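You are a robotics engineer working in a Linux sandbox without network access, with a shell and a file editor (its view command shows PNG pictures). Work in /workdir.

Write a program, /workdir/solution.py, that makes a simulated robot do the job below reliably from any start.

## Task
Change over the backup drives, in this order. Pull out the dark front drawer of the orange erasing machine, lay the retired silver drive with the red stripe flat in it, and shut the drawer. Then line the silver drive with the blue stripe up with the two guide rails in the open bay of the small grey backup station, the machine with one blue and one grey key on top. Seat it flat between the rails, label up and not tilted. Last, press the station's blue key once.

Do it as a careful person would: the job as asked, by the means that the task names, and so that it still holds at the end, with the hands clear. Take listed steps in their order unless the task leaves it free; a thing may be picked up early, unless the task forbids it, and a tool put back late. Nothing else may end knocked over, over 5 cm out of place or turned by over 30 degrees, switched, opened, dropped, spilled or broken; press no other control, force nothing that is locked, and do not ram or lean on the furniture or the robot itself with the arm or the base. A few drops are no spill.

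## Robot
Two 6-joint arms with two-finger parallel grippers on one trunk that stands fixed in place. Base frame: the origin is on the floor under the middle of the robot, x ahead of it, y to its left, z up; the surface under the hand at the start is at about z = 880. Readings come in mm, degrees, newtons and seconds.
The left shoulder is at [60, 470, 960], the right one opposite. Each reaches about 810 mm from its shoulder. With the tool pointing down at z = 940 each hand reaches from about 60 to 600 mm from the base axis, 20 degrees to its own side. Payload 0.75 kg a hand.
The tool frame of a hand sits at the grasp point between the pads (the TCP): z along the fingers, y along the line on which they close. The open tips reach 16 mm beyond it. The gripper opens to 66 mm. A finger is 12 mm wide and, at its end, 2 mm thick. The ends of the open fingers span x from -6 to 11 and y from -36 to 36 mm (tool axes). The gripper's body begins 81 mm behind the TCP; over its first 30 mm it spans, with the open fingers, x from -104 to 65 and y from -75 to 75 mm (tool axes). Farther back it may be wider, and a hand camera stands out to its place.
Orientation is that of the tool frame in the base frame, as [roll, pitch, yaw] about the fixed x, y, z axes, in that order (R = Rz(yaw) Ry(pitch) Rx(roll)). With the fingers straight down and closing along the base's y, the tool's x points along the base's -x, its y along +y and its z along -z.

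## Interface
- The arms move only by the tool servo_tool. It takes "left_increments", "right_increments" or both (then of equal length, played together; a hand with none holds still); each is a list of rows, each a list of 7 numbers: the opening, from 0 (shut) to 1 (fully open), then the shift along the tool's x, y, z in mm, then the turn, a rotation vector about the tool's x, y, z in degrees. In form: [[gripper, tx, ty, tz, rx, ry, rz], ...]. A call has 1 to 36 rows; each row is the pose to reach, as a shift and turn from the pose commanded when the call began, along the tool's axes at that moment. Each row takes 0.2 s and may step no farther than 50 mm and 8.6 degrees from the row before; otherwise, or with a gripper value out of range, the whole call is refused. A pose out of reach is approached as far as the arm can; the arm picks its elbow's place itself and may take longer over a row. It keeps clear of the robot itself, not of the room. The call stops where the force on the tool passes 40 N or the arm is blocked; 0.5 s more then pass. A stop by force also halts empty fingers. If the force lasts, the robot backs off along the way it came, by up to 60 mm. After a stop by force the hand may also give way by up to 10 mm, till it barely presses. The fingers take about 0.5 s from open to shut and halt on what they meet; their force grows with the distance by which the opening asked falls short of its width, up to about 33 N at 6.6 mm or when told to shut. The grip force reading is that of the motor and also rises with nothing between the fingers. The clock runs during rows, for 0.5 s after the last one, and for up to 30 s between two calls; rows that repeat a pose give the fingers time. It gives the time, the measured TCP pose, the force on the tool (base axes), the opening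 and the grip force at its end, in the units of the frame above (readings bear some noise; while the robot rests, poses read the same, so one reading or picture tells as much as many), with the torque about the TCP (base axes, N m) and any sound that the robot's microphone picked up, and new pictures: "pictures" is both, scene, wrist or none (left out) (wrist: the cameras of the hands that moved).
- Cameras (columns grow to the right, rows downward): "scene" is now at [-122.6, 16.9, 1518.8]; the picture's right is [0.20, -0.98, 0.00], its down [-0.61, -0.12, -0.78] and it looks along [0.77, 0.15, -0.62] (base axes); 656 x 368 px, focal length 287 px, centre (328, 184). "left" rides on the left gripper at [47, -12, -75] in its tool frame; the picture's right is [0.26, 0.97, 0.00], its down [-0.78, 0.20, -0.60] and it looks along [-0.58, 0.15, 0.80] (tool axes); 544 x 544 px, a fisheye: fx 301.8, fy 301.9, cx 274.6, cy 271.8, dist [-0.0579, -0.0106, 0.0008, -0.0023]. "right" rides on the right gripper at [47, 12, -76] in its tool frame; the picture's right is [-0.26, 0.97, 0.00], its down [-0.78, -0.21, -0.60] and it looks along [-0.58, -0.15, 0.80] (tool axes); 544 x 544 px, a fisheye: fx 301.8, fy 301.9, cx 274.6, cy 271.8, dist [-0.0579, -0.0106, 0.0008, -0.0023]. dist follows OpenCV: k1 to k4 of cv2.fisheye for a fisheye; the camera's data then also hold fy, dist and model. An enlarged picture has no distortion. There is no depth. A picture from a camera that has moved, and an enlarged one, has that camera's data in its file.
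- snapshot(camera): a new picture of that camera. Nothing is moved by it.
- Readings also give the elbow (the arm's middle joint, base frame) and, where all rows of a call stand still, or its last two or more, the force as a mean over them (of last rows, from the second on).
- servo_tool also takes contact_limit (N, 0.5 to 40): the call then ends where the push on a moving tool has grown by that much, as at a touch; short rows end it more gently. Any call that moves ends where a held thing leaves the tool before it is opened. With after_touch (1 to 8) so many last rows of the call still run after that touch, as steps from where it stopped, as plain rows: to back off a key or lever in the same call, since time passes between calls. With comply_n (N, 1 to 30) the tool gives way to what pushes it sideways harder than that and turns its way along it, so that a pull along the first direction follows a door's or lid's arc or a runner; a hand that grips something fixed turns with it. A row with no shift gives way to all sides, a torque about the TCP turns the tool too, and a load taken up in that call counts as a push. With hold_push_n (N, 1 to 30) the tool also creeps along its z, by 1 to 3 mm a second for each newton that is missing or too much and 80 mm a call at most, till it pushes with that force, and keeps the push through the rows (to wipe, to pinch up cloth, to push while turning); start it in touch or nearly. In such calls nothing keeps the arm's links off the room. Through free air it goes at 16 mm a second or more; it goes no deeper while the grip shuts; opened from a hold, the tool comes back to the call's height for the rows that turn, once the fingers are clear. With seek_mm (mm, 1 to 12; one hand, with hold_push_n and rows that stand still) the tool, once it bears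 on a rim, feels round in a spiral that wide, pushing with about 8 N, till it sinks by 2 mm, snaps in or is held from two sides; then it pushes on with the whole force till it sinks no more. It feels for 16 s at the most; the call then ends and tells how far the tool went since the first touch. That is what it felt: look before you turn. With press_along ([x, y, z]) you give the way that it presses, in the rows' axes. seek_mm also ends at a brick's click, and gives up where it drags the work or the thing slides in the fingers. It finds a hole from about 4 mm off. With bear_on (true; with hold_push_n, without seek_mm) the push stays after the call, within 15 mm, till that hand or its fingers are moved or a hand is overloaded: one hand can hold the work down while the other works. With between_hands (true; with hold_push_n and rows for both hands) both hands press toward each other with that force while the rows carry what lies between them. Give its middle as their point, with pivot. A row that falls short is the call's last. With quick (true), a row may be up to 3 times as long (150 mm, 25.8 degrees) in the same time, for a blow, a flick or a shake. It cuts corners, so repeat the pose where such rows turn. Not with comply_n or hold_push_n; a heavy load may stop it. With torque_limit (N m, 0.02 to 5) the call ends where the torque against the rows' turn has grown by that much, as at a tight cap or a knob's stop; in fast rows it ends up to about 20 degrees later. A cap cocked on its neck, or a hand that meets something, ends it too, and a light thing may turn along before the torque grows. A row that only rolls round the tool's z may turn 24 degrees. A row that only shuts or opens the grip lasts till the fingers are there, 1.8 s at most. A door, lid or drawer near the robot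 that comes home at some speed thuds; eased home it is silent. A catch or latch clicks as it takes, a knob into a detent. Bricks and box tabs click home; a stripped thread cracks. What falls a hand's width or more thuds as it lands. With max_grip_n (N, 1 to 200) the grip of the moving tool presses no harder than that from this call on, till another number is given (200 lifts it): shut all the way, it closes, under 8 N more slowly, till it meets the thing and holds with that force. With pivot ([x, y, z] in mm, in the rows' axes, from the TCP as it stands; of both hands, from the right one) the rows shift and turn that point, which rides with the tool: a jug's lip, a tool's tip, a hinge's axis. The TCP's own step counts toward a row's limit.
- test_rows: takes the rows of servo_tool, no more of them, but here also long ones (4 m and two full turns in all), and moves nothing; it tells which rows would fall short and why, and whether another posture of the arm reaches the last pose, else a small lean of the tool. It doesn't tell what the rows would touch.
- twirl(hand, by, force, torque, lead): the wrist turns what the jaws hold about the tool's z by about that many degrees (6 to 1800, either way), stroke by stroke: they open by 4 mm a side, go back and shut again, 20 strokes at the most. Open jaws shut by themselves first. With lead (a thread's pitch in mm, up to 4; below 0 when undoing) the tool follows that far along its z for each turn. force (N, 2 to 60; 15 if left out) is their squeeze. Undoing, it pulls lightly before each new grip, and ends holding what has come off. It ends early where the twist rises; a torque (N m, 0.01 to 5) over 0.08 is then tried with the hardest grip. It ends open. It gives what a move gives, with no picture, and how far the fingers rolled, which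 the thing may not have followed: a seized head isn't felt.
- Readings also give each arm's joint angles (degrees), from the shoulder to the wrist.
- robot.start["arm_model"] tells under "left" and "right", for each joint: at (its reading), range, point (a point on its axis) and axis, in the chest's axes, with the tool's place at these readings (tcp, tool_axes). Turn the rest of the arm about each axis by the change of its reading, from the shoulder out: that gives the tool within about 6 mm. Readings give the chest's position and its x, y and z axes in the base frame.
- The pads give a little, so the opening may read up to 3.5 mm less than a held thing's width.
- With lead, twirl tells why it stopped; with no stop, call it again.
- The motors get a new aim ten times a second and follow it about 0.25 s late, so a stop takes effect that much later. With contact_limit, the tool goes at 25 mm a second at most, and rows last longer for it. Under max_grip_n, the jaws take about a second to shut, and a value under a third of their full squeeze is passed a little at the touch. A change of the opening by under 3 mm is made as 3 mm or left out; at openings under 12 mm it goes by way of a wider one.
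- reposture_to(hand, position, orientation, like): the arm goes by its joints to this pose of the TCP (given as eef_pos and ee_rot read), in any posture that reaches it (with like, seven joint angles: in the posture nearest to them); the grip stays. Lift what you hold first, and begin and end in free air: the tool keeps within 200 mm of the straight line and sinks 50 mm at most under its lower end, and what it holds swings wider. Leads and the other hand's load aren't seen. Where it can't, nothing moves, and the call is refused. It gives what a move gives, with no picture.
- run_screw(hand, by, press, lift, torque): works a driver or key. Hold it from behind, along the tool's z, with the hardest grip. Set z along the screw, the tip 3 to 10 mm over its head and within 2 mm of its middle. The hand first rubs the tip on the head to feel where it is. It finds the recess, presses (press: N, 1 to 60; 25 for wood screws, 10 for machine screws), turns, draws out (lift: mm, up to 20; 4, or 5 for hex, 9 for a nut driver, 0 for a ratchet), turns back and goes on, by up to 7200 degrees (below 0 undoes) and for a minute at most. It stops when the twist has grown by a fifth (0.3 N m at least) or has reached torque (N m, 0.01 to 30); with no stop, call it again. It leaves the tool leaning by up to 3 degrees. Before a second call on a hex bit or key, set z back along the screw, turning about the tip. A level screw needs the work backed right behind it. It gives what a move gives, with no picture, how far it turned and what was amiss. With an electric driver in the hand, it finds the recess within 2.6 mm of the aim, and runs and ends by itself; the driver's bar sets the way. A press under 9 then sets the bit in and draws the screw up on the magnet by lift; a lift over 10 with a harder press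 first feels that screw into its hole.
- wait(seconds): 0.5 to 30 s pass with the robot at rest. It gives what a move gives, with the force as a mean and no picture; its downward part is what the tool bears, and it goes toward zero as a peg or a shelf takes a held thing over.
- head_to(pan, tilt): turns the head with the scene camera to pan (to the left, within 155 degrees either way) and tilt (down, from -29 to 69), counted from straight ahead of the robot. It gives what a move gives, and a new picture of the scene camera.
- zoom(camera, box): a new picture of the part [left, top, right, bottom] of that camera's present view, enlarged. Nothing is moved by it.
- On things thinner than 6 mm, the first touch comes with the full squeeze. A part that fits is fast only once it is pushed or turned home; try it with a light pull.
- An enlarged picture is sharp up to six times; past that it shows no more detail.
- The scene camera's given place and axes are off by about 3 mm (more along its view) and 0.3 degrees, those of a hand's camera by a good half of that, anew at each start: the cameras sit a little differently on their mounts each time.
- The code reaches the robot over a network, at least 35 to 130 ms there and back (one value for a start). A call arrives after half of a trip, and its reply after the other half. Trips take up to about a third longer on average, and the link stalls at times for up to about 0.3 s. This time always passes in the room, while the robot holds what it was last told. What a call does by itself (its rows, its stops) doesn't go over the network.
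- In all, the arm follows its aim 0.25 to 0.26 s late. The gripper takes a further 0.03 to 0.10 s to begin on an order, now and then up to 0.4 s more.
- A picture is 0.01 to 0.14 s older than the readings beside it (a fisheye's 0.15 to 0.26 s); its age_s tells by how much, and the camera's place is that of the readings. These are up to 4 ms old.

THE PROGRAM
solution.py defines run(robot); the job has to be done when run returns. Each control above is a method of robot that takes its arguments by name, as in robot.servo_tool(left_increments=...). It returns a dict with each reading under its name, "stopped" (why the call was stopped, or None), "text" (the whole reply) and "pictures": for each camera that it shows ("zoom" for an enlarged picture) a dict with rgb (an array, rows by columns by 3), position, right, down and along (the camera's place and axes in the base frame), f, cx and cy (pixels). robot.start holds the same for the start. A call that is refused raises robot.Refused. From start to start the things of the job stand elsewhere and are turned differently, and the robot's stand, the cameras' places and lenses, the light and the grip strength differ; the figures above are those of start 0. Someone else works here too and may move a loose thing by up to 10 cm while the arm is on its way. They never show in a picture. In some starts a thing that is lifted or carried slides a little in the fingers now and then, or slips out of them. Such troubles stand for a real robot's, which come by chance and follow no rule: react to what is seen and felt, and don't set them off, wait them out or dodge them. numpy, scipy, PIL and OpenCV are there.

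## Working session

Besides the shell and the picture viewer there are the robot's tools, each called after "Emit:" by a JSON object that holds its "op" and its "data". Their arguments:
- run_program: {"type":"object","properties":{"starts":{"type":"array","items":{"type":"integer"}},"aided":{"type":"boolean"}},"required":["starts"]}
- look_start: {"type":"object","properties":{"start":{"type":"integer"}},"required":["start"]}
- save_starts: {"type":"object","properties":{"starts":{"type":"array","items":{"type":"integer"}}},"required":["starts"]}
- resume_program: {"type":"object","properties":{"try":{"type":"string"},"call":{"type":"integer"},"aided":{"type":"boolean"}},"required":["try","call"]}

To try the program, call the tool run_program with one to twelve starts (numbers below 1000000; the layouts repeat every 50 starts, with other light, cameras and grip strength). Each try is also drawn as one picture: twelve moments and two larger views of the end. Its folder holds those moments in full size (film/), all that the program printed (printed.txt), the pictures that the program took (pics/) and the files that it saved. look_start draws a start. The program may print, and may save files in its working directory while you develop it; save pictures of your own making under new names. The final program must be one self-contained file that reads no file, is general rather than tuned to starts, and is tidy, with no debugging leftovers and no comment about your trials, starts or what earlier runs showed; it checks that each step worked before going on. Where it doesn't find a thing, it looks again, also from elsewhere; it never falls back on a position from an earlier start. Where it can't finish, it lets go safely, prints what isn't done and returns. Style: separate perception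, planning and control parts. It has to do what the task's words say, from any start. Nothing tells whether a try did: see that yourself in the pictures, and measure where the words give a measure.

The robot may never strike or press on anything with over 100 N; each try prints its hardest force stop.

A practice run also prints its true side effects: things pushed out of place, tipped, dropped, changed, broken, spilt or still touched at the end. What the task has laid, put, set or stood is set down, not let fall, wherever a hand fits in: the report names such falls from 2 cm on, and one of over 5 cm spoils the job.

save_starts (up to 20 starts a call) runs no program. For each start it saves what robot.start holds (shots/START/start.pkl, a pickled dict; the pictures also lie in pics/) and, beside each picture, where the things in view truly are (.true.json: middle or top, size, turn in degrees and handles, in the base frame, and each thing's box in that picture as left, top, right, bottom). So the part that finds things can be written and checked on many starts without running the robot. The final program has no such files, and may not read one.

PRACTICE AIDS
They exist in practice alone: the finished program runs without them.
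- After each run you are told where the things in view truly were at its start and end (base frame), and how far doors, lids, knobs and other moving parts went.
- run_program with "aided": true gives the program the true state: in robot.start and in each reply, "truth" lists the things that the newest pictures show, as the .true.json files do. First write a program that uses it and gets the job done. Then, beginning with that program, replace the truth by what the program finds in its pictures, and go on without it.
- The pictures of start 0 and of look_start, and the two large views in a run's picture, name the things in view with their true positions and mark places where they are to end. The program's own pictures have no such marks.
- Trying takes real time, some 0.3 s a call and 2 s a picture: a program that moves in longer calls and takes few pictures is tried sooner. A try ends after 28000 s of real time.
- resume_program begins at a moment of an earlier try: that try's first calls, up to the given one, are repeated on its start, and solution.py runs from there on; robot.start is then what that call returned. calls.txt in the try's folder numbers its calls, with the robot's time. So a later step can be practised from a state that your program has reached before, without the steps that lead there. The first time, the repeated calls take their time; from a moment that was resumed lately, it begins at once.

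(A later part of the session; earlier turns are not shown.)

```bash
cd /workdir && sed -n 1,420p src/d_control.py
```

```text
# ======================================================================================
# Control
# ======================================================================================


class Setback(Exception):
    """A step went wrong; the hands are to be cleared before anything is tried again."""


class Link:
    """Calls the robot and keeps its latest readings."""

    def __init__(self, robot):
        self.robot = robot
        self.readings = robot.start

    def call(self, name, **arguments):
        try:
            reply = getattr(self.robot, name)(**arguments)
        except self.robot.Refused as refusal:
            raise Setback(f"{name} was refused: {refusal}") from refusal
        if "left_eef_pos" in reply:
            self.readings = reply
        return reply


def between(start, end, pace):
    """Rows after start up to end: straight, the fingers swinging the short way while they roll."""
    axis = np.cross(start[:3, 2], end[:3, 2])
    sine = np.linalg.norm(axis)
    swing = axis / max(sine, 1e-9) * np.degrees(np.arctan2(sine, start[:3, 2] @ end[:3, 2]))
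    roll = turn_vector((turn(swing) @ start[:3, :3]).T @ end[:3, :3])
    shift = end[:3, 3] - start[:3, 3]
    angle = np.hypot(np.linalg.norm(swing), np.linalg.norm(roll))
    count = int(np.ceil(max(np.linalg.norm(shift) / pace, angle / min(7.0, pace / 2.5), 1)))
    return [frame(start[:3, 3] + share * shift, turn(share * swing) @ start[:3, :3] @ turn(share * roll))
            for share in np.arange(1, count + 1) / count]


class Arm:
    """One arm, moved in true poses.

    The motors' readings miss the true pose by offsets in the joints, which are estimated from
    what the hand camera sees, and the soft joints trail the command, which settle makes up for.
    """

    OFFSET_DOUBT = np.array([1.2, 0.8, 1.1, 3.0, 2.5, 3.0])
    POSTURE_DOUBT = np.array([3.0, 3.0, 3.0, 0.8, 0.8, 0.8])
    PUSH_LIMIT = 34.0

    def __init__(self, link, side):
        self.link, self.side = link, side
        self.model = link.robot.start["arm_model"][side]
        self.command = self.read_pose()
        self.opening = min(self.gap() / FULL_GAP, 1.0)
        self.forget_offsets()

    def forget_offsets(self):
        self.offsets, self.leftover = np.zeros(6), np.zeros(6)
        self.doubt = np.diag(self.OFFSET_DOUBT ** 2)

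    def reading(self, name):
        return self.link.readings[f"{self.side}_{name}"]

    def gap(self):
        return self.reading("finger_gap")

    def read_pose(self):
        rotation = Rotation.from_euler("xyz", self.reading("ee_rot"), degrees=True).as_matrix()
        return frame(self.reading("eef_pos"), rotation)

    def jacobian(self):
        """The hand's shift and turn for a degree in each joint that moves."""
        link = frame(self.link.readings["chest position"], np.transpose(self.link.readings["chest axes"]))
        joints = (self.model[key] for key in ("at", "range", "point", "axis"))
        columns = []
        for angle, at, (low, high), point, axis in zip(self.reading("joint angles"), *joints):
            if low < high:
                lever = self.reading("eef_pos") - place(link, point)
                columns.append(np.r_[np.radians(np.cross(link[:3, :3] @ axis, lever)), link[:3, :3] @ axis])
            link = link @ frame(point, turn(np.multiply(axis, angle - at))) @ frame(np.negative(point))
        return np.transpose(columns)

    def error(self):
        return self.jacobian() @ self.offsets + self.leftover

    def pose(self):
        return displaced(self.read_pose(), self.error())

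    def play(self, commands, opening=None, pace=30.0, rest=0, **options):
        """Send commands as rows. opening is one value for all of them, or one for each."""
        openings = np.broadcast_to(self.opening if opening is None else opening, len(commands))
        rows = []
        for start, end, value in zip([self.command, *commands], commands, openings):
            rows += [(pose, float(value)) for pose in between(start, end, pace)]
        rows += rows[-1:] * rest
        for first in range(0, len(rows), 36):
            batch = rows[first:first + 36]
            steps = [(inverse(self.command) @ pose, value) for pose, value in batch]
            increments = [[value, *step[:3, 3].tolist(), *turn_vector(step[:3, :3]).tolist()] for step, value in steps]
            reply = self.link.call("servo_tool", **{f"{self.side}_increments": increments}, **options)
            self.command, self.opening = batch[-1]
            if reply["stopped"]:
                self.command = self.read_pose()
                raise Setback(f"the {self.side} arm was stopped: {reply['stopped']}")
        return reply

    def go(self, *poses, **options):
        """Move through free air."""
        error = self.error()
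        return self.play([displaced(pose, -error) for pose in poses], **options)

    def follow(self, *poses, start=None, pace=12.0, **options):
        """Move on while keeping the command's lead over start, by default the present pose."""
        lead = difference(self.command, self.pose() if start is None else start)
        return self.play([displaced(pose, lead) for pose in poses], pace=pace, **options)

    def settle(self, pose, tolerance=1.5, tries=7):
        """Go to a pose and correct the command until the hand is there."""
        for _ in range(tries):
            miss = difference(pose, self.pose())
            if np.linalg.norm(miss * (1, 1, 1, 1.5, 1.5, 1.5)) < tolerance:
                return
            if np.linalg.norm(difference(self.command, self.read_pose())[:3]) > 45:
                raise Setback(f"the {self.side} hand is held up")
            self.follow(pose)

    def sight(self, parts, thing):
        """Correct the offsets by a thing whose pose is known; returns whether it was seen."""
        picture = self.play([self.command], rest=1, pictures="wrist")["pictures"][self.side]
        hand, jacobian = self.read_pose(), self.jacobian()
        expected = jacobian @ self.offsets
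        covariance = jacobian @ self.doubt @ jacobian.T + np.diag(self.POSTURE_DOUBT ** 2)
        guess = hand @ inverse(displaced(hand, expected)) @ thing
        fit = match(View(picture, hand, self.gap()), parts, guess, covariance, frame(hand[:3, 3]))
        error = difference(thing @ inverse(fit.pose) @ hand, hand)
        surprise = np.linalg.solve(covariance, error - expected)
        if fit.quality < 0.55 or fit.seen < 0.25 or surprise @ (error - expected) > 30:
            return False
        self.offsets = self.offsets + self.doubt @ jacobian.T @ surprise
        self.doubt = self.doubt - self.doubt @ jacobian.T @ np.linalg.solve(covariance, jacobian @ self.doubt)
        self.doubt = self.doubt + 0.2 ** 2 * np.eye(6)
        self.leftover = error - jacobian @ self.offsets
        return True

    def approach(self, look, parts, thing, name):
        """Go to a look pose and get the hand's true pose from the thing there."""
        self.go(look, opening=1.0)
        if not self.sight(parts, thing):
            self.forget_offsets()
            raise Setback(f"the {self.side} camera doesn't see the {name} where it was")

    def hover(self, contact, opening):
        """Come down to just above a contact pose."""
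        for height in (30, 16, 8):
            self.follow(shifted(contact, (0, 0, height)), opening=opening, pace=20.0)
        for _ in range(3):
            miss = difference(contact, self.pose())
            if np.linalg.norm(miss[:2]) < 2:
                break
            self.follow(shifted(contact, (0, 0, min(8, -miss[2]))))

    def slide(self, path, force):
        """Press down with a steady force, move as path does from its first pose, and lift off."""
        push = {"hold_push_n": force, "press_along": (-self.command[2, :3]).tolist()}
        self.play([self.command], rest=11, bear_on=True, **push)
        self.follow(*path, start=path[0], pace=10.0, **push)
        self.command = shifted(self.command, (0, 0, self.read_pose()[2, 3] - self.command[2, 3] - force))
        self.follow(shifted(self.pose(), (0, 0, 75)), pace=25.0)

    def creep(self, step, count=20):
        """Move the command on step by step, yielding each reply, while the push stays moderate."""
        for _ in range(count):
            if -np.dot(self.reading("wrist_force"), step) > self.PUSH_LIMIT * np.linalg.norm(step):
                return
            yield self.play([shifted(self.command, step)], pace=1.5)

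    def push_home(self, stop, direction):
        """Ease on along direction until the hand stands still near the pose stop."""
        places = []
        for _ in self.creep(3 * direction):
            places.append(difference(self.pose(), stop)[:3] @ direction)
            if len(places) > 2 and places[-1] > -6 and places[-1] - places[-3] < 2.5:
                return

    def holds_drive(self):
        return self.opening == 0 and 4 < self.gap() < 14

    def open_slowly(self):
        self.play([self.command] * 12, opening=np.linspace(self.gap() / FULL_GAP + 0.08, 1, 12), rest=1)

    def park(self):
        """Go to the park pose, and make it the command again after whatever stop there was."""
        pose = park_pose(self.side)
        self.play([pose], opening=1.0, pace=40.0)
        rotation = Rotation.from_matrix(pose[:3, :3]).as_euler("xyz", degrees=True)
        self.link.call("reposture_to", hand=self.side, position=pose[:3, 3].tolist(),
                       orientation=rotation.tolist(), like=list(self.reading("joint angles")))

    def withdraw(self):
        """Let go, back out along the fingers, rise, and park."""
        if self.opening == 0 and self.gap() > 4:
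            self.play([self.command], opening=1.0, rest=2)
        out = self.pose() @ frame((0, 0, -45))
        self.go(shifted(out, (0, 0, 12)), shifted(out, (0, 0, 70)), pace=20.0)
        self.park()


class Job:
    """The steps of the changeover; each is checked with the scene camera and tried again."""

    def __init__(self, robot):
        self.link = Link(robot)
        self.eyes = Eyes(self.link)
        self.arms = {side: Arm(self.link, side) for side in SHOULDERS}
        self.drawer_open = False
        self.key_clicked = False
        self.idle_display = None

    @property
    def site(self):
        return self.eyes.site

    def clear_hands(self):
        for arm in self.arms.values():
            if np.linalg.norm(difference(arm.command, park_pose(arm.side))) > 1:
                arm.withdraw()

    def attempt(self, step, tries):
        """Repeat a step until it says that its part is done."""
        for _ in range(tries):
            try:
                if step():
                    return True
            except Setback as setback:
                print(f"Setback: {setback}")
            self.clear_hands()
        return False

    def survey(self):
        for arm in self.arms.values():
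            position = arm.command[:3, 3]
            arm.play([frame((min(position[0], 260), position[1], 1125), aim(0, 90))], pace=40.0)
            arm.park()
        return any(self.eyes.survey() for _ in Eyes.HEAD_POSES)

    def find(self, colour):
        found = self.eyes.drive(colour)
        if found is None:
            self.eyes.survey()
            raise Setback(f"the {colour} drive is not in sight")
        return found

    def touch(self, touch, colour, drive):
        if touch is None:
            raise Setback(f"no hand can get at the {colour} drive")
        arm = self.arms[touch.side]
        arm.approach(look_pose(touch.path[0][:3, :3], drive), DRIVES[colour], drive, f"{colour} drive")
        arm.hover(touch.path[0], touch.opening)
        arm.slide(touch.path, 5.0)
        arm.park()

    def pick_up(self, arm, colour, drive):
        """Take a drive by its overhanging end; returns its pose in the hand, nose away from it."""
        look, way_in, in_hand = plan_grasp(self.site, arm.side, drive)
        arm.approach(look, DRIVES[colour], drive, f"{colour} drive")
        for pose in way_in:
            arm.settle(pose, 3.0, 3)
        arm.settle(way_in[-1], 2.0, 3)
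        arm.play([arm.command] * 10, opening=np.linspace(0.9, 0, 10), rest=3)
        if not arm.holds_drive():
            raise Setback(f"the fingers missed the {colour} drive")
        return in_hand

    def measure_grip(self, arm, colour, in_hand, reverse=False):
        if not arm.holds_drive():
            raise Setback(f"the {colour} drive slipped out")
        hand, flip = arm.pose(), level(0, 0, 0, 180 * reverse)
        drive = self.eyes.held_drive(colour, hand @ in_hand @ flip, hand)
        return in_hand if drive is None else inverse(hand) @ drive @ flip

    def pull_drawer(self):
        arm = self.arms["right"]
        travel = knob_travel(self.eyes.view_of_eraser(self.site.eraser), self.site.eraser)
        if travel > DRAWER_TRAVEL - 8:
            self.drawer_open = True
            return
        arm.approach(drawer_hand(self.site, -65 - travel, 35), ERASER, self.site.eraser, "eraser")
        arm.settle(drawer_hand(self.site, -30 - travel, 4), 3.0, 3)
        grip = drawer_hand(self.site, -2 - travel)
        arm.settle(grip, 2.0)
        arm.play([arm.command], opening=0.0, rest=3)
        if arm.gap() < 6:
            raise Setback("the fingers missed the knob")
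        arm.follow(drawer_hand(self.site, 2 - DRAWER_TRAVEL), start=grip, pace=10.0)
        arm.push_home(drawer_hand(self.site, -2 - DRAWER_TRAVEL), -self.site.eraser[:3, 0])

    def carry(self, arm, colour, drive, lay):
        """Pick a drive up and lay it; if that fails with the drive in hand, put it back."""
        in_hand = self.pick_up(arm, colour, drive)
        source = arm.pose()
        try:
            arm.follow(shifted(source, (0, 0, 32)))
            arm.follow(shifted(source, 65 * self.site.desk[:3, 0] + (0, 0, 24)))
            reverse = abs(wrap(yaw_of(drive) - yaw_of(self.site.desk))) > 90
            lay(arm, self.measure_grip(arm, colour, in_hand, reverse))
        except Setback:
            if arm.holds_drive():
                clear = shifted(arm.pose() @ frame((0, 0, -20)), (0, 0, 60))
                arm.go(clear, frame((*source[:2, 3], clear[2, 3]), source[:3, :3]), pace=20.0)
                arm.settle(shifted(source, (0, 0, 20)), 4.0)
                arm.settle(source, 3.0, 3)
                arm.open_slowly()
            raise

    def lay_in_tray(self, arm, in_hand):
        eraser = self.site.eraser
        lane = place(inverse(eraser) @ arm.pose() @ in_hand, (0, 0, 0))[1]

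        def hand(x, y, z, pitch):
            return nose_at(eraser, x, y, z, pitch) @ inverse(in_hand)

        arm.settle(hand(-115, lane, 88, GRASP_DIP), 10.0, 3)
        arm.follow(hand(-70, lane / 2, 84, 26), hand(-34, 0, 76, 40))
        arm.settle(hand(-30, 0, TRAY_FLOOR + 14, 40), 3.0, 4)
        arm.settle(hand(-10, 0, TRAY_FLOOR + 4, 40), 2.5, 3)
        arm.follow(hand(-8, 0, TRAY_FLOOR, 40))
        if not arm.holds_drive():
            raise Setback("the red drive slipped out")
        poses, openings = plan_tray_release(self.site, arm.side, arm.pose(), -6)
        arm.follow(*poses, opening=openings)
        arm.follow(poses[-1])
        arm.follow(shifted(poses[-1], -6 * eraser[:3, 0] + (0, 0, 2)), pace=3.0)
        arm.follow(arm.pose() @ frame((0, 0, -40)), pace=5.0)

    def stow_red(self):
        """One move toward the red drive lying in the open drawer; returns whether it does."""
        drive, clutter = self.find("red")
        if self.drawer_open and lies_in_tray(self.site, drive):
            return True
        if abs(drive[2, 3] - DRIVE_Z) > 1:
            raise Setback("the red drive lies neither on the desk nor flat in the drawer")
        if not is_ready(self.site, drive, "red"):
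            self.touch(plan_staging(self.site, drive, "red", clutter), "red", drive)
        elif not self.drawer_open:
            self.pull_drawer()
        else:
            self.carry(self.arms["right"], "red", drive, self.lay_in_tray)
        return False

    def shut_drawer(self):
        arm, eraser = self.arms["right"], self.site.eraser
        gap = drawer_gap(self.eyes.view_of_eraser(eraser), eraser)
        if gap is not None and gap < 2:
            return True
        travel = DRAWER_TRAVEL if gap is None else gap
        contact = PANEL_FRONT - KNOB[0] - FINGERTIP
        arm.go(drawer_hand(self.site, contact - travel - 50, 45), opening=1.0)
        arm.settle(drawer_hand(self.site, contact - travel - 12, 6), 3.0, 4)
        for x in np.linspace(-travel, 0, int(travel / 40) + 2)[1:]:
            arm.follow(drawer_hand(self.site, contact + x - 12, 6), pace=8.0)
        arm.push_home(drawer_hand(self.site, contact, 6), eraser[:3, 0])
        return False

    def lay_in_bay(self, arm, in_hand):
        station = self.site.station

        def hand(x, z):
            return nose_at(station, x, 0, z, GRASP_DIP) @ inverse(in_hand)

        arm.settle(hand(-125, 26), 6.0, 3)
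        for height, tolerance in ((22, 4.0), (12, 1.5), (8, 1.0)):
            tip = place(inverse(station) @ hand(0, 0), (0, 0, FINGERTIP))[0]
            nose = max(DECK_FRONT + 2 - tip, -16)
            arm.settle(hand(nose, height), tolerance, 6)
            in_hand = self.measure_grip(arm, "blue", in_hand)
        arm.settle(hand(nose, 6), 1.0, 4)
        arm.settle(hand(nose, 2.5), 1.5, 3)
        arm.follow(hand(nose, -0.5), pace=3.0)
        arm.open_slowly()
        arm.follow(shifted(arm.pose(), -45 * station[:3, 0]))

    def seat_blue(self):
        """One move toward the blue drive being seated in the bay; returns whether it is."""
        drive, clutter = self.find("blue")
        if is_on_deck(self.site, drive):
            if is_seated(self.site, drive):
                return True
            self.touch(plan_seating(self.site, drive), "blue", drive)
        elif abs(drive[2, 3] - DRIVE_Z) > 1:
            raise Setback("the blue drive lies neither on the desk nor on the station's deck")
        elif not is_ready(self.site, drive, "blue"):
            self.touch(plan_staging(self.site, drive, "blue", clutter), "blue", drive)
        else:
            self.carry(self.arms["left"], "blue", drive, self.lay_in_bay)
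        return False

    def press_key(self):
        """Press the blue key, unless it has clicked or the station has started already."""
        arm, station = self.arms["left"], self.site.station
        view = self.eyes.view_of_station(station)
        if self.idle_display is None:
            self.idle_display = display_pattern(view, station)
        elif lamp_is_lit(view, station) or display_pattern(view, station) @ self.idle_display < 0.6:
            return True
        if self.key_clicked:
            raise Setback("the blue key has clicked, but the station shows no sign of it")
        look, contact = plan_key(self.site)
        arm.approach(look, STATION, station, "station")
        arm.hover(contact, 0.0)
        self.key_clicked = any("click" in str(reply.get("heard")) for reply in arm.creep((0, 0, -3), 25))
        if self.key_clicked:
            arm.play([shifted(arm.command, (0, 0, -4))])
        arm.go(shifted(contact, (0, 0, 55)), pace=15.0)
        return False

    def run(self):
        if not self.survey():
            print("Not done: the desk and the two machines were not found.")
            return
```

```bash
cd /workdir && sed -n 420,440p src/d_control.py && cat src/z_dev.py && cat x_knob.py && cat sm.sh
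```

```text
            return
        steps = [
            ("lay the red drive in the eraser's drawer", self.stow_red, 14),
            ("shut the drawer", self.shut_drawer, 5),
            ("seat the blue drive in the bay", self.seat_blue, 16),
            ("press the blue key", self.press_key, 4),
        ]
        for k, (_, step, tries) in enumerate(steps):
            if not self.attempt(step, tries):
                print("Not done: " + "; ".join(name for name, _, _ in steps[k:]) + ".")
                return
        print("Done.")


def run(robot):
    Job(robot).run()


# ---------------- development wrapper ----------------
import json as _json, pickle as _pickle, traceback as _tb, time as _time
np.set_printoptions(precision=1, suppress=True, linewidth=200)
_LOG = []; _N = [0]; _TR = {}; _OUT = open('dev.txt', 'w')
def _p(*a): print(f'[{_N[0]:3d}]', *a, file=_OUT, flush=True)
_KNOWN = ('clock', 'left_', 'right_', 'chest', 'head', 'left joints', 'right joints', 'stops so far', 'stopped in')
_call = Link.call
def _logged(self, name, **k):
    r = _call(self, name, **k); _N[0] += 1
    for t in r.get('truth', []): _TR[t['name']] = t
    for c, p in r['pictures'].items():
        cv2.imwrite(f'c{_N[0]:03d}_{c}.png', p['rgb'][..., ::-1])
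        _json.dump({a: (b.tolist() if hasattr(b, 'tolist') else b) for a, b in p.items() if a != 'rgb'}, open(f'c{_N[0]:03d}_{c}.json', 'w'))
    _LOG.append((_N[0], name, k, {a: b for a, b in r.items() if a != 'pictures'}))
    if name in ('servo_tool', 'wait'):
        for l in r['text'].split('\n'):
            if not l.startswith(_KNOWN): _p('   |', l[:200])
    return r
Link.call = _logged
def _fmt(M): return f'{M[:3, 3]} yaw {yaw_of(M):.1f} tilt {tilt_of(M):.1f}'
def _true(c):
    t = _TR.get('retired drive' if c == 'red' else 'weekly backup drive')
    return '' if not t else f"true {t['centre']} {wrap(t['yaw'] - 90):.0f} {t['tilt']}"
def _wrap(cls, name, after=None, before=None):
    f = getattr(cls, name)
    def g(self, *a, **k):
        if before: before(self, *a, **k)
        try: r = f(self, *a, **k)
        except Setback as e:
            if not getattr(e, 'told', 0): _p('SETBACK', e); e.told = 1
            raise
        if after: after(self, r, *a, **k)
        return r
    setattr(cls, name, g)
_FIT = [None]; _match = match
def match(*a, **k):
    _FIT[0] = _match(*a, **k); return _FIT[0]
_q = lambda: 'q %.2f %.2f' % _FIT[0][1:]
_wrap(Eyes, 'survey', lambda s, r: _p('survey', r, 'setback %.1f' % s.setback, *([_fmt(m) for m in s.site] if r else [])))
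_wrap(Eyes, 'drive', lambda s, r, c: _p('drive', c, r and _fmt(r[0]), _q(), _true(c), r and ('inset %.1f' % place(inverse(s.site.desk), r[0][:3, 3])[0] if r[0][2, 3] < 900 else _fmt(inverse(s.site.station if c == 'blue' else s.site.eraser) @ r[0]))))
_wrap(Eyes, 'held_drive', lambda s, r, c, g, h: _p('held', c, _q(), 'change', r is not None and difference(r, g), 'nose', r is not None and place(inverse(s.site.station if c == 'blue' else s.site.eraser) @ r, (50, 0, -9.5)), r is not None and Rotation.from_matrix(r[:3, :3]).as_euler('xyz', True), _true(c)))
_wrap(Arm, 'sight', lambda s, r, *a: _p('sight', s.side, r, _q(), 'err', s.error(), 'left', s.leftover))
_wrap(Arm, 'hover', lambda s, r, c, *a: _p('hover', 'miss', difference(s.pose(), c), 'lead', difference(s.command, s.read_pose())[:3], 'F', s.reading('wrist_force')))
def _played(s, r, *a, **k): _LOG.append((_N[0], 'state', s.side, dict(cmd=s.command.copy(), pose=s.pose(), read=s.read_pose())))
_wrap(Arm, 'play', _played)
_wrap(Arm, 'settle', lambda s, r, p, *a: VERBOSE and _p('   settle', p[:3, 3], 'miss', difference(s.pose(), p), 'lead', difference(s.command, s.read_pose())[:3], 'F', s.reading('wrist_force')))
_wrap(Job, 'touch', None, lambda s, t, c, d: _p('touch', t and (t.side, 'swing' if t.opening else 'drag', t.path[0][:3, 3], t.path[-1][:3, 3] - t.path[0][:3, 3], round(wrap(yaw_of(t.path[-1]) - yaw_of(t.path[0]))))))
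_wrap(Job, 'pick_up', lambda s, r, arm, *a: _p('picked', arm.gap()))
for _f in ('pull_drawer', 'lay_in_tray', 'shut_drawer', 'lay_in_bay', 'press_key'):
    _wrap(Job, _f, None, lambda s, *a, _f=_f: _p('==', _f))
for _f in ('knob_travel', 'drawer_gap'):
    def _g(*a, _f=_f, _o=globals()[_f]):
        r = _o(*a); _p(_f, r, _q(), _TR.get('degausser tray', {}).get('now')); return r
    globals()[_f] = _g
VERBOSE = 1
_wrap(Arm, 'push_home', lambda s, r, stop, d: _p('home', difference(s.pose(), stop), 'F', s.reading('wrist_force')))
_lit = lamp_is_lit
def lamp_is_lit(v, st):
    r = _lit(v, st); _p('lamp', r, 'display %.2f' % (display_pattern(v, st) @ _JOB[0].idle_display)); return r
_JOB = []
def run(robot):
    try: _JOB.append(Job(robot)); _JOB[0].run()
    except Exception: _p(_tb.format_exc()); print('CRASH')
    finally: _pickle.dump(_LOG, open('log.pkl', 'wb'))

VERBOSE = 0
def _exp(self):
    self.survey(); arm = self.arms['right']; E = self.site.eraser
    def H(x, z, dip, roll, travel): return E @ frame(np.add(KNOB, (x - travel, 0, z)), aim(0, dip, roll))
    def trial(x, z, dip, roll, travel, n=16):
        _p('TRIAL', x, z, dip, roll, travel)
        arm.go(H(-60, 30, dip, roll, travel), opening=1.0)
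        arm.sight(ERASER, E)
        arm.settle(H(-30, z + 2, dip, roll, travel), 3, 3); arm.settle(H(x, z, dip, roll, travel), 1.5)
        arm.play([arm.command], opening=0.0, rest=3, pictures='wrist')
        p0 = arm.pose(); _p('  grip', arm.gap(), arm.reading('grip_force'), difference(p0, H(x, z, dip, roll, travel)))
        out = []
        try:
            for k in range(n):
                arm.play([shifted(arm.command, (-2, 0, 0))], pace=2)
                d = difference(arm.pose(), p0); out.append('%.0f/%.0f/%.0f' % (d[0], arm.reading('wrist_force')[0], arm.gap()))
                if arm.reading('wrist_force')[0] > 35: break
                if d[0] < -15 and travel < 50:
                    arm.follow(H(x, z, dip, roll, 147)); break
        except Setback as e: out.append('SLIP')
        _p('  ', ' '.join(out))
        arm.withdraw()
    for _ in range(3):
        trial(3, 1, 20, 0, 0, 25)
        if knob_travel(self.eyes.view_of_eraser(E), E) > 100: break
    for c in [(-2, 0, 35, 0), (4, 0, 35, 0), (3, 1, 20, 0), (3, 4, 20, 0), (3, 0, 15, -90), (7, 8, 50, 0), (2, 4, 35, 0)]:
        trial(*c, 145)
Job.run = _exp
#!/bin/sh
# short summary of dev logs
for d in "$@"; do for r in runs/${d}*; do echo "#### $r"; grep -v -e settle -e hover -e 'held ' $r/dev.txt | grep -v 'sight .* True' | cut -c1-${W:-130}; done; done
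```

```bash
cd /workdir && cat src/b_perception.py
```

```text
# ======================================================================================
# Perception
# ======================================================================================

LIGHT, WARMTH = 0, 1
CHANNELS = np.array([[0.3, 0.59, 0.11], [0.6, 0.0, -0.6]], np.float32)
FIXED = 1e-3

# A part of a thing: a box (or flat patch) that is higher (+1) or lower (-1) than its
# surroundings in one colour channel.
Part = namedtuple("Part", "x y z channel sign")
Edges = namedtuple("Edges", "points directions channels")
Match = namedtuple("Match", "pose quality seen")
Site = namedtuple("Site", "desk eraser station")

DRIVE_FACE = Part((-50, 50), (-35, 35), (0, 0), LIGHT, 1)
STRIPE = ((-44.2, -32.0), (-29.4, 29.4), (0, 0))
DRIVES = {"red": (DRIVE_FACE, Part(*STRIPE, WARMTH, 1)), "blue": (DRIVE_FACE, Part(*STRIPE, WARMTH, -1))}
STATION = (
    Part((-70.2, 30), (37, 44.8), (0, 5.1), LIGHT, -1),  # rails
    Part((-70.2, 30), (-44.8, -37), (0, 5.1), LIGHT, -1),
    Part((54.2, 54.2), (-35.4, 35.4), (15.1, 35.7), LIGHT, 1),  # display
    Part((53, 54), (-18.3, 18.3), (1.5, 4.4), WARMTH, 1),  # connector
    Part((77.5, 99.4), (10.6, 45.5), (45.4, 49.6), WARMTH, -1),  # blue key
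    Part((77.5, 99.4), (-45.5, -10.6), (45.4, 49.6), LIGHT, 1),  # grey key
)
ERASER = (
    Part((0, 0), (-124, 124), (6.1, 166.4), WARMTH, 1),  # front face
    Part((-1.3, -1.3), (14.1, 84.7), (123.8, 146), LIGHT, 1),  # display and its frame
    Part((-1, -1), (11.5, 87.5), (121.1, 148.6), WARMTH, -1),
    Part((-4.7, 0), (-89.4, -50.5), (123.4, 146.2), WARMTH, -1),  # erase key
    Part((-1, 0), (69.8, 119.2), (49.4, 66.1), WARMTH, -1),  # power switch
)
PANEL = (Part((PANEL_FRONT, PANEL_FRONT), (-62.3, 62.3), (32.1, 80.3), WARMTH, -1),)


class View:
    """A picture with its camera. For a hand camera, also give the hand's pose and finger gap."""

    def __init__(self, picture, hand=None, gap=0.0):
        self.rgb = np.asarray(picture["rgb"], np.float32)
        self.eye = np.asarray(picture["position"], float)
        self.axes = np.array([picture[key] for key in ("right", "down", "along")], float)
        self.focal = np.array([picture["f"], picture.get("fy", picture["f"])])
        self.centre = np.array([picture["cx"], picture["cy"]]) - 0.5
        self.size = np.array(self.rgb.shape[1::-1])
        self.fisheye = picture["dist"] if picture.get("model") == "fisheye" else None
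        self.usable = np.pad(np.ones(self.size[::-1] - 4, np.uint8), 2)
        self._slopes = {}
        if hand is not None:
            self._mask_rim_and_fingers(hand, gap)

    def _mask_rim_and_fingers(self, hand, gap):
        rows, columns = np.indices(self.usable.shape)
        self.usable[np.hypot(columns - self.centre[0], rows - self.centre[1]) > 0.95 * self.focal[0]] = 0
        back = np.linspace(0, 100, 20)
        for side, flank in product((-1, 1), (-6, 3, 11)):
            inner = [(flank, side * (gap / 2 - 3), FINGERTIP + 3 - b) for b in back]
            outer = [(flank, side * (gap / 2 + 4 + 0.8 * b), FINGERTIP + 3 - b) for b in back[::-1]]
            cv2.fillPoly(self.usable, [self.project(place(hand, inner + outer)).astype(np.int32)], 0)

    def project(self, points):
        rays = (np.asarray(points, float) - self.eye) @ self.axes.T
        if self.fisheye is None:
            scale = 1 / np.maximum(rays[..., 2], 1e-6)
        else:
            radius = np.hypot(rays[..., 0], rays[..., 1]) + 1e-9
            angle = np.minimum(np.arctan2(radius, rays[..., 2]), 1.4)
            scale = angle * np.polyval([*self.fisheye[::-1], 1], angle ** 2) / radius
        return self.centre + self.focal * rays[..., :2] * scale[..., None]

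    def cells(self, pixels):
        """Row and column indices of the nearest pixels."""
        nearest = np.clip(np.rint(pixels), 0, self.size - 1).astype(int)
        return nearest[..., 1], nearest[..., 0]

    def colours(self, points):
        """RGB at the given places; zero outside the picture."""
        pixels = np.moveaxis(self.project(points)[..., ::-1], -1, 0)
        return np.stack([map_coordinates(self.rgb[..., c], pixels, order=1) for c in range(3)], -1)

    def slopes(self, blur):
        """Gradients as [channel, row, column, direction], scaled to read as a step's height."""
        if blur not in self._slopes:
            smooth = cv2.GaussianBlur(self.rgb @ CHANNELS.T, (0, 0), blur)
            gradient = np.stack(np.gradient(smooth, axis=(1, 0)), -1) * 2.5 * np.hypot(blur, 1)
            self._slopes[blur] = np.moveaxis(gradient, 2, 0) * self.usable[..., None]
        return self._slopes[blur]


def silhouette(parts, eye, spacing):
    """Points on the parts' outlines as seen from eye, directed with the high side on one hand."""
    points, directions, channels = [], [], []
    for part in parts:
        bounds = np.array(part[:3], float)
        for (a, b), ends in product(combinations(range(3), 2), product((0, 1), repeat=2)):
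            facing = [(eye[k] > bounds[k, end]) == bool(end) for k, end in zip((a, b), ends)]
            c = 3 - a - b
            count = min(int(np.ceil(np.ptp(bounds[c]) / spacing)), int(100 / spacing))
            if facing[0] == facing[1] or count == 0:
                continue
            line = np.empty((count, 3))
            line[:, a], line[:, b] = bounds[a, ends[0]], bounds[b, ends[1]]
            line[:, c] = bounds[c, 0] + np.ptp(bounds[c]) * (np.arange(count) + 0.5) / count
            inward = np.cross(np.eye(3)[c], line[0] - eye) @ (bounds.mean(1) - line[0])
            points.append(line)
            directions.append(np.tile(np.eye(3)[c] * np.sign(inward) * part.sign, (count, 1)))
            channels += [part.channel] * count
    return Edges(np.vstack(points), np.vstack(directions), np.array(channels))


def project_edges(view, edges, poses):
    """Pixels and uphill normals of the edge points, for one pose or a stack of poses."""
    rotations = np.swapaxes(poses[..., :3, :3], -1, -2)
    points = edges.points @ rotations + poses[..., None, :3, 3]
    pixels = view.project(points)
    along = view.project(points + edges.directions @ rotations) - pixels
    along /= np.linalg.norm(along, axis=-1, keepdims=True) + 1e-9
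    return pixels, along[..., ::-1] * (1, -1)


def rank(view, parts, poses, blur):
    """How well the picture's gradients agree with the parts at each of many poses."""
    edges = silhouette(parts, place(inverse(poses[0]), view.eye), 10.0)
    scores = []
    for batch in np.array_split(poses, len(poses) // 1000 + 1):
        pixels, normals = project_edges(view, edges, batch)
        slope = view.slopes(blur)[(edges.channels, *view.cells(pixels))]
        across = (slope * normals).sum(-1)
        scores.append(np.mean(across * np.abs(across) / ((slope ** 2).sum(-1) + 15.0 ** 2), -1))
    return np.concatenate(scores)


def trace_edges(view, edges, pose, reach):
    """For each edge point: is it in view, was an edge found along its normal, and how far off."""
    pixels, normals = project_edges(view, edges, pose)
    steps = np.arange(-reach, reach + 0.1, 0.5)
    probes = pixels[:, None] + steps[:, None] * normals[:, None]
    index = [np.broadcast_to(edges.channels[:, None], probes.shape[:2]), probes[..., 1], probes[..., 0]]
    slope = np.stack([map_coordinates(view.slopes(0.8)[..., k], index, order=1) for k in (0, 1)], -1)
    across = (slope * normals[:, None]).sum(-1)
    across[across < 0.8 * np.linalg.norm(slope, axis=-1)] *= 0.2
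    peak = np.clip(across.argmax(1), 1, len(steps) - 2)
    before, top, after = (across[np.arange(len(peak)), peak + k] for k in (-1, 0, 1))
    fine = np.clip(0.5 * (before - after) / np.minimum(before - 2 * top + after, -1e-6), -1, 1)
    visible = view.usable[view.cells(pixels)] > 0
    return visible, visible & (top > 7), steps[peak] + 0.5 * fine


def polish(view, parts, poses, state, stiffness):
    """Robust least squares on the traced edges, from one state of the pose function poses."""
    for reach in (8, 6, 4, 3, 2, 2):
        pose = poses(state)[0]
        edges = silhouette(parts, place(inverse(pose), view.eye), 2.5)
        visible, found, offsets = trace_edges(view, edges, pose, reach)
        pixels, normals = project_edges(view, edges, pose)
        nudged, _ = project_edges(view, edges, poses(state + 0.01 * np.eye(6)))
        jacobian = ((nudged - pixels) * normals).sum(-1).T / 0.01
        change = np.zeros(6)
        for scale in reach * np.array([1, 0.7, 0.5, 0.5]):
            misses = offsets - jacobian @ change
            weighted = jacobian.T * (found * 0.5 / (1 + (misses / scale) ** 2) ** 2)
            change = np.linalg.solve(weighted @ jacobian + stiffness, weighted @ offsets - stiffness @ state)
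        state = state + change
    hits = np.sum(found & (np.abs(offsets - jacobian @ change) < 1.0))
    return Match(poses(state)[0], hits / max(visible.sum(), 1), hits / len(visible))


def match(view, parts, guess, spread, axes=None):
    """Fit the parts' outlines to the picture: a narrowing random search, then least squares.

    spread is the guess's uncertainty in the frame axes (by default the guess itself): three
    shifts and three turns, as standard deviations or as a covariance matrix. The result's
    quality is the share of the outline in view that was found; seen is the share of all of it.
    """
    axes = guess if axes is None else axes
    covariance = np.diag(np.square(spread)) if np.ndim(spread) == 1 else spread
    stiffness, root = np.linalg.inv(covariance), np.linalg.cholesky(covariance)

    def poses(states):
        return axes @ motions(states) @ inverse(axes) @ guess

    random = np.random.default_rng(0)
    states, starts = np.zeros((1, 6)), []
    for scatter, count, blur in ((1.3, 8000, 4), (0.35, 3000, 4), (0.15, 2000, 2.5)):
        parents = states[random.integers(len(states), size=count)]
        states = np.vstack([states, parents + scatter * random.normal(size=(count, 6)) @ root.T])
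        scores = rank(view, parts, poses(states), blur) - 0.003 * (states @ stiffness * states).sum(1)
        states = states[np.argsort(-scores)[:40]]
        starts.extend(states[:3])
    return max((polish(view, parts, poses, state, stiffness) for state in starts), key=lambda fit: fit.seen)


def raster(origin, xs, ys, height):
    """Points of a level grid in the frame origin, as [x index, y index, coordinate]."""
    points = place(origin, [(x, y, 0) for x in xs for y in ys])
    points[:, 2] = height
    return points.reshape(len(xs), len(ys), 3)


def find_desk(view):
    """The desk frame, from the border between the wooden rim and the blue inlay."""
    xs, ys = np.arange(100.0, 480.0), np.arange(-240.0, 301.0, 10.0)
    warmth = view.colours(raster(np.eye(4), xs, ys, DESK_Z)) @ CHANNELS[WARMTH]
    warmth = cv2.GaussianBlur(warmth, (1, 0), 0, sigmaY=1.5)
    border = []
    for column in warmth.T:
        rim = 8 + np.argmax([column[k - 4] - column[k + 4:k + 40].max() for k in range(8, len(xs) - 40)])
        border.append(xs[rim - 8] + 0.5 + np.diff(column[rim - 8:rim + 14]).argmin())
    slope, offset = siegelslopes(border, ys)
    agree = np.abs(border - slope * ys - offset) < 3
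    if agree.mean() < 0.6:
        return None
    slope, offset = np.polyfit(ys[agree], np.array(border)[agree], 1)
    return level(offset - RIM_WIDTH, 0, DESK_Z, -np.degrees(np.arctan(slope)))


def spot_machine(view, parts, desk, height):
    """Rough pose of a machine that stands on the desk and faces its front."""
    spots = raster(desk, np.arange(150, 500, 6), np.arange(-480, 500, 6), height).reshape(-1, 3)
    poses = np.array([level(*spot, yaw_of(desk)) for spot in spots])
    poses = poses[np.argsort(-rank(view, parts, poses, 2.5))[:300]]
    poses = np.vstack([poses @ level(0, 0, 0, yaw) for yaw in range(-15, 16, 5)])
    return poses[rank(view, parts, poses, 1.5).argmax()]


def bright_cells(view, desk, height, share):
    """A grid over the desk, and which cells are lit by the given share from desk to white."""
    cells = raster(desk, np.arange(-30, 460, 4), np.arange(-480, 600, 4), height)
    whiteness = view.colours(cells).min(-1)
    dark, white = np.percentile(whiteness[whiteness > 0], (50, 99))
    return cells, whiteness > dark + share * (white - dark)


def spot_drive(view, colour, desk):
    """Rough pose of a drive that lies anywhere on the desk or a little above it."""
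    cells, bright = bright_cells(view, desk, DRIVE_Z + 15, 0.4)
    middles = cells[cv2.blur(bright.astype(np.float32), (8, 8)) > 0.6]
    if len(middles) == 0:
        return None
    poses = np.repeat([frame(middle) for middle in middles[::len(middles) // 1500 + 1]], 36, axis=0)
    poses[:, :3, :3] = turn([(0, 0, 10 * (k % 36)) for k in range(len(poses))])
    poses = poses[np.argsort(-rank(view, DRIVES[colour], poses, 2.5))[:1500]]
    contrast = np.array([stripe_contrast(view, colour, pose) for pose in poses])
    return poses[np.argmax(contrast > 20)] if contrast.max() > 20 else None


def stripe_contrast(view, colour, pose):
    """How clearly the stripe has the given colour, against the silver of the same drive."""
    stripe, silver = view.colours(place(pose, [[(x, y, 0) for y in range(-20, 21, 10)] for x in (-38, 22)]))
    if np.median(silver.min(-1)) < 1.1 * np.median(stripe.min(-1)):
        return 0.0
    return DRIVES[colour][1].sign * np.median((stripe - silver) @ CHANNELS[WARMTH])


def along_sight(view, pose, height):
    """The pose laid level and moved along the camera's line of sight to the given height."""
    sight = pose[:3, 3] - view.eye
    return level(*(view.eye + sight * (height - view.eye[2]) / sight[2]), yaw_of(pose))


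def fit_level(view, parts, guess, shift=5.0, yaw=3.0):
    """Fit a thing that is known to be level at the height of guess."""
    return match(view, parts, guess, (shift, shift, FIXED, FIXED, FIXED, yaw))


def fit_free(view, parts, guess):
    """Fit a thing whose distance from the camera and tilt are not known."""
    sight = guess[:3, 3] - view.eye
    yaw, dip = np.degrees([np.arctan2(sight[1], sight[0]), np.arctan2(-sight[2], np.hypot(*sight[:2]))])
    return match(view, parts, guess, (4, 4, 25, 5, 5, 5), frame(guess[:3, 3], aim(yaw, dip)))


def find_clutter(view, desk, drive):
    """Places on the desk where a pale thing other than this drive lies."""
    cells, bright = bright_cells(view, desk, DRIVE_Z, 0.35)
    points = cells[cv2.morphologyEx(bright.astype(np.uint8), cv2.MORPH_OPEN, np.ones((2, 2))) > 0]
    own = np.all(np.abs(place(inverse(drive), points)[:, :2]) < (58, 43), axis=1)
    return points[~own & (place(inverse(desk), points)[:, 0] > RIM_WIDTH)]


def drawer_gap(view, eraser):
    """How far the drawer's front stands out from shut, or None if it is nowhere near shut."""
    fit = match(view, PANEL, eraser @ frame((-4, 0, 0)), (5, FIXED, FIXED, FIXED, FIXED, FIXED))
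    gap = -(inverse(eraser) @ fit.pose)[0, 3]
    return gap if fit.quality > 0.2 and gap > -4 else None


def knob_travel(view, eraser):
    """How far out the drawer is, from where its shiny knob stands out from its surroundings."""
    travels = np.arange(0.0, DRAWER_TRAVEL + 15)
    circle = np.array([(0, np.cos(a), np.sin(a)) for a in np.arange(0, 2 * np.pi, 0.3)])
    knobs = np.array(KNOB) - travels[:, None, None] * (1, 0, 0)
    disc, ring = (view.colours(place(eraser, knobs + points)).min(-1)
                  for points in (np.vstack([r * circle for r in (3, 6, 9)]), 18 * circle))
    return travels[np.argmax(disc.mean(1) / np.percentile(ring, 80, axis=1))]


def display_pattern(view, station):
    """What the station's display shows, as a unit vector for comparing."""
    points = [(54.2, y, z) for y in range(-32, 33) for z in range(17, 35)]
    light = view.colours(place(station, points)) @ CHANNELS[LIGHT]
    return (light - light.mean()) / np.linalg.norm(light - light.mean())


def lamp_is_lit(view, station):
    points = [np.add(BUSY_LAMP, (0, y, z)) for y, z in product(range(-5, 6), repeat=2)]
    return np.sum(view.colours(place(station, points)).max(-1) > 225) > 15


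class Eyes:
    """Looks through the scene camera and tells where the things of the job are."""

    HEAD_POSES = ((5, 50), (20, 46), (-12, 54))

    def __init__(self, link):
        self.link = link
        self.wide = None
        self.site = None
        self.setback = 0.0  # error of the camera's given place along its view
        self.looks = 0

    def turn_head(self):
        """Look from the next head pose."""
        pan, tilt = self.HEAD_POSES[self.looks % len(self.HEAD_POSES)]
        self.looks += 1
        self.wide = View(self.link.call("head_to", pan=pan, tilt=tilt)["pictures"]["scene"])

    def close_up(self, origin, xs, ys, zs=(0,)):
        """An enlarged picture of a box given in the frame origin."""
        pixels = self.wide.project(place(origin, list(product(xs, ys, zs))))
        half = self.wide.size / 2 * np.clip(np.max(np.ptp(pixels, axis=0) / self.wide.size), 1 / 6, 1)
        middle = np.clip((pixels.min(0) + pixels.max(0)) / 2, half, self.wide.size - half)
        box = np.round([middle - half, middle + half], 1).ravel().tolist()
        view = View(self.link.call("zoom", camera="scene", box=box)["pictures"]["zoom"])
        view.eye = view.eye + self.setback * self.wide.axes[2]
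        return view

    def overview(self, desk):
        return self.close_up(desk, (0, 470), (-300, 420), (0, 60))

    def view_of_station(self, station):
        return self.close_up(station, (-125, 100), (-70, 70), (0, 50))

    def view_of_eraser(self, eraser):
        return self.close_up(eraser, (-190, 0), (-130, 130), (0, 150))

    def survey(self):
        """Find the desk's edge and both machines; returns whether all were found."""
        self.turn_head()
        self.setback = 0.0
        desk = find_desk(self.wide)
        if desk is None:
            return False
        overview = self.overview(desk)
        station = spot_machine(overview, STATION, desk, DECK_Z)
        eraser = spot_machine(overview, ERASER, desk, DESK_Z)
        views = self.view_of_station(station), self.view_of_eraser(eraser)
        things = list(zip(views, (STATION, ERASER), (station, eraser)))
        fits = [fit_free(*thing) for thing in things]
        if min(fit.quality for fit in fits) < 0.55:
            return False
        rise = np.mean([pose[2, 3] - fit.pose[2, 3] for fit, pose in zip(fits, (station, eraser))])
        self.setback = rise / self.wide.axes[2, 2]
        for view in (overview, *views):
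            view.eye = view.eye + self.setback * self.wide.axes[2]
        station, eraser = (fit_level(*thing).pose for thing in things)
        self.site = Site(find_desk(overview), eraser, station)
        return self.site.desk is not None

    def drive(self, colour):
        """The pose of a drive wherever it lies, and the clutter around it; None if not found."""
        overview = self.overview(self.site.desk)
        guess = spot_drive(overview, colour, self.site.desk)
        if guess is None:
            return None
        view = self.close_up(guess, (-70, 70), (-70, 70))
        fit = fit_free(view, DRIVES[colour], guess)
        if fit.quality < 0.45 or stripe_contrast(view, colour, fit.pose) < 20:
            return None
        pose = fit.pose
        if abs(pose[2, 3] - DRIVE_Z) < 8 and tilt_of(pose) < 3:
            pose = fit_level(view, DRIVES[colour], along_sight(view, pose, DRIVE_Z), 2, 1).pose
        return pose, find_clutter(overview, self.site.desk, pose)

    def held_drive(self, colour, guess, hand):
        """The pose of a drive between the fingers, or None if it can't be made out."""
        view = self.close_up(guess, (-60, 60), (-60, 60))
        fit = match(view, DRIVES[colour], guess, (6, 3, 6, 1.5, 6, 1.5), hand)
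        return fit.pose if fit.quality > 0.35 else None
```

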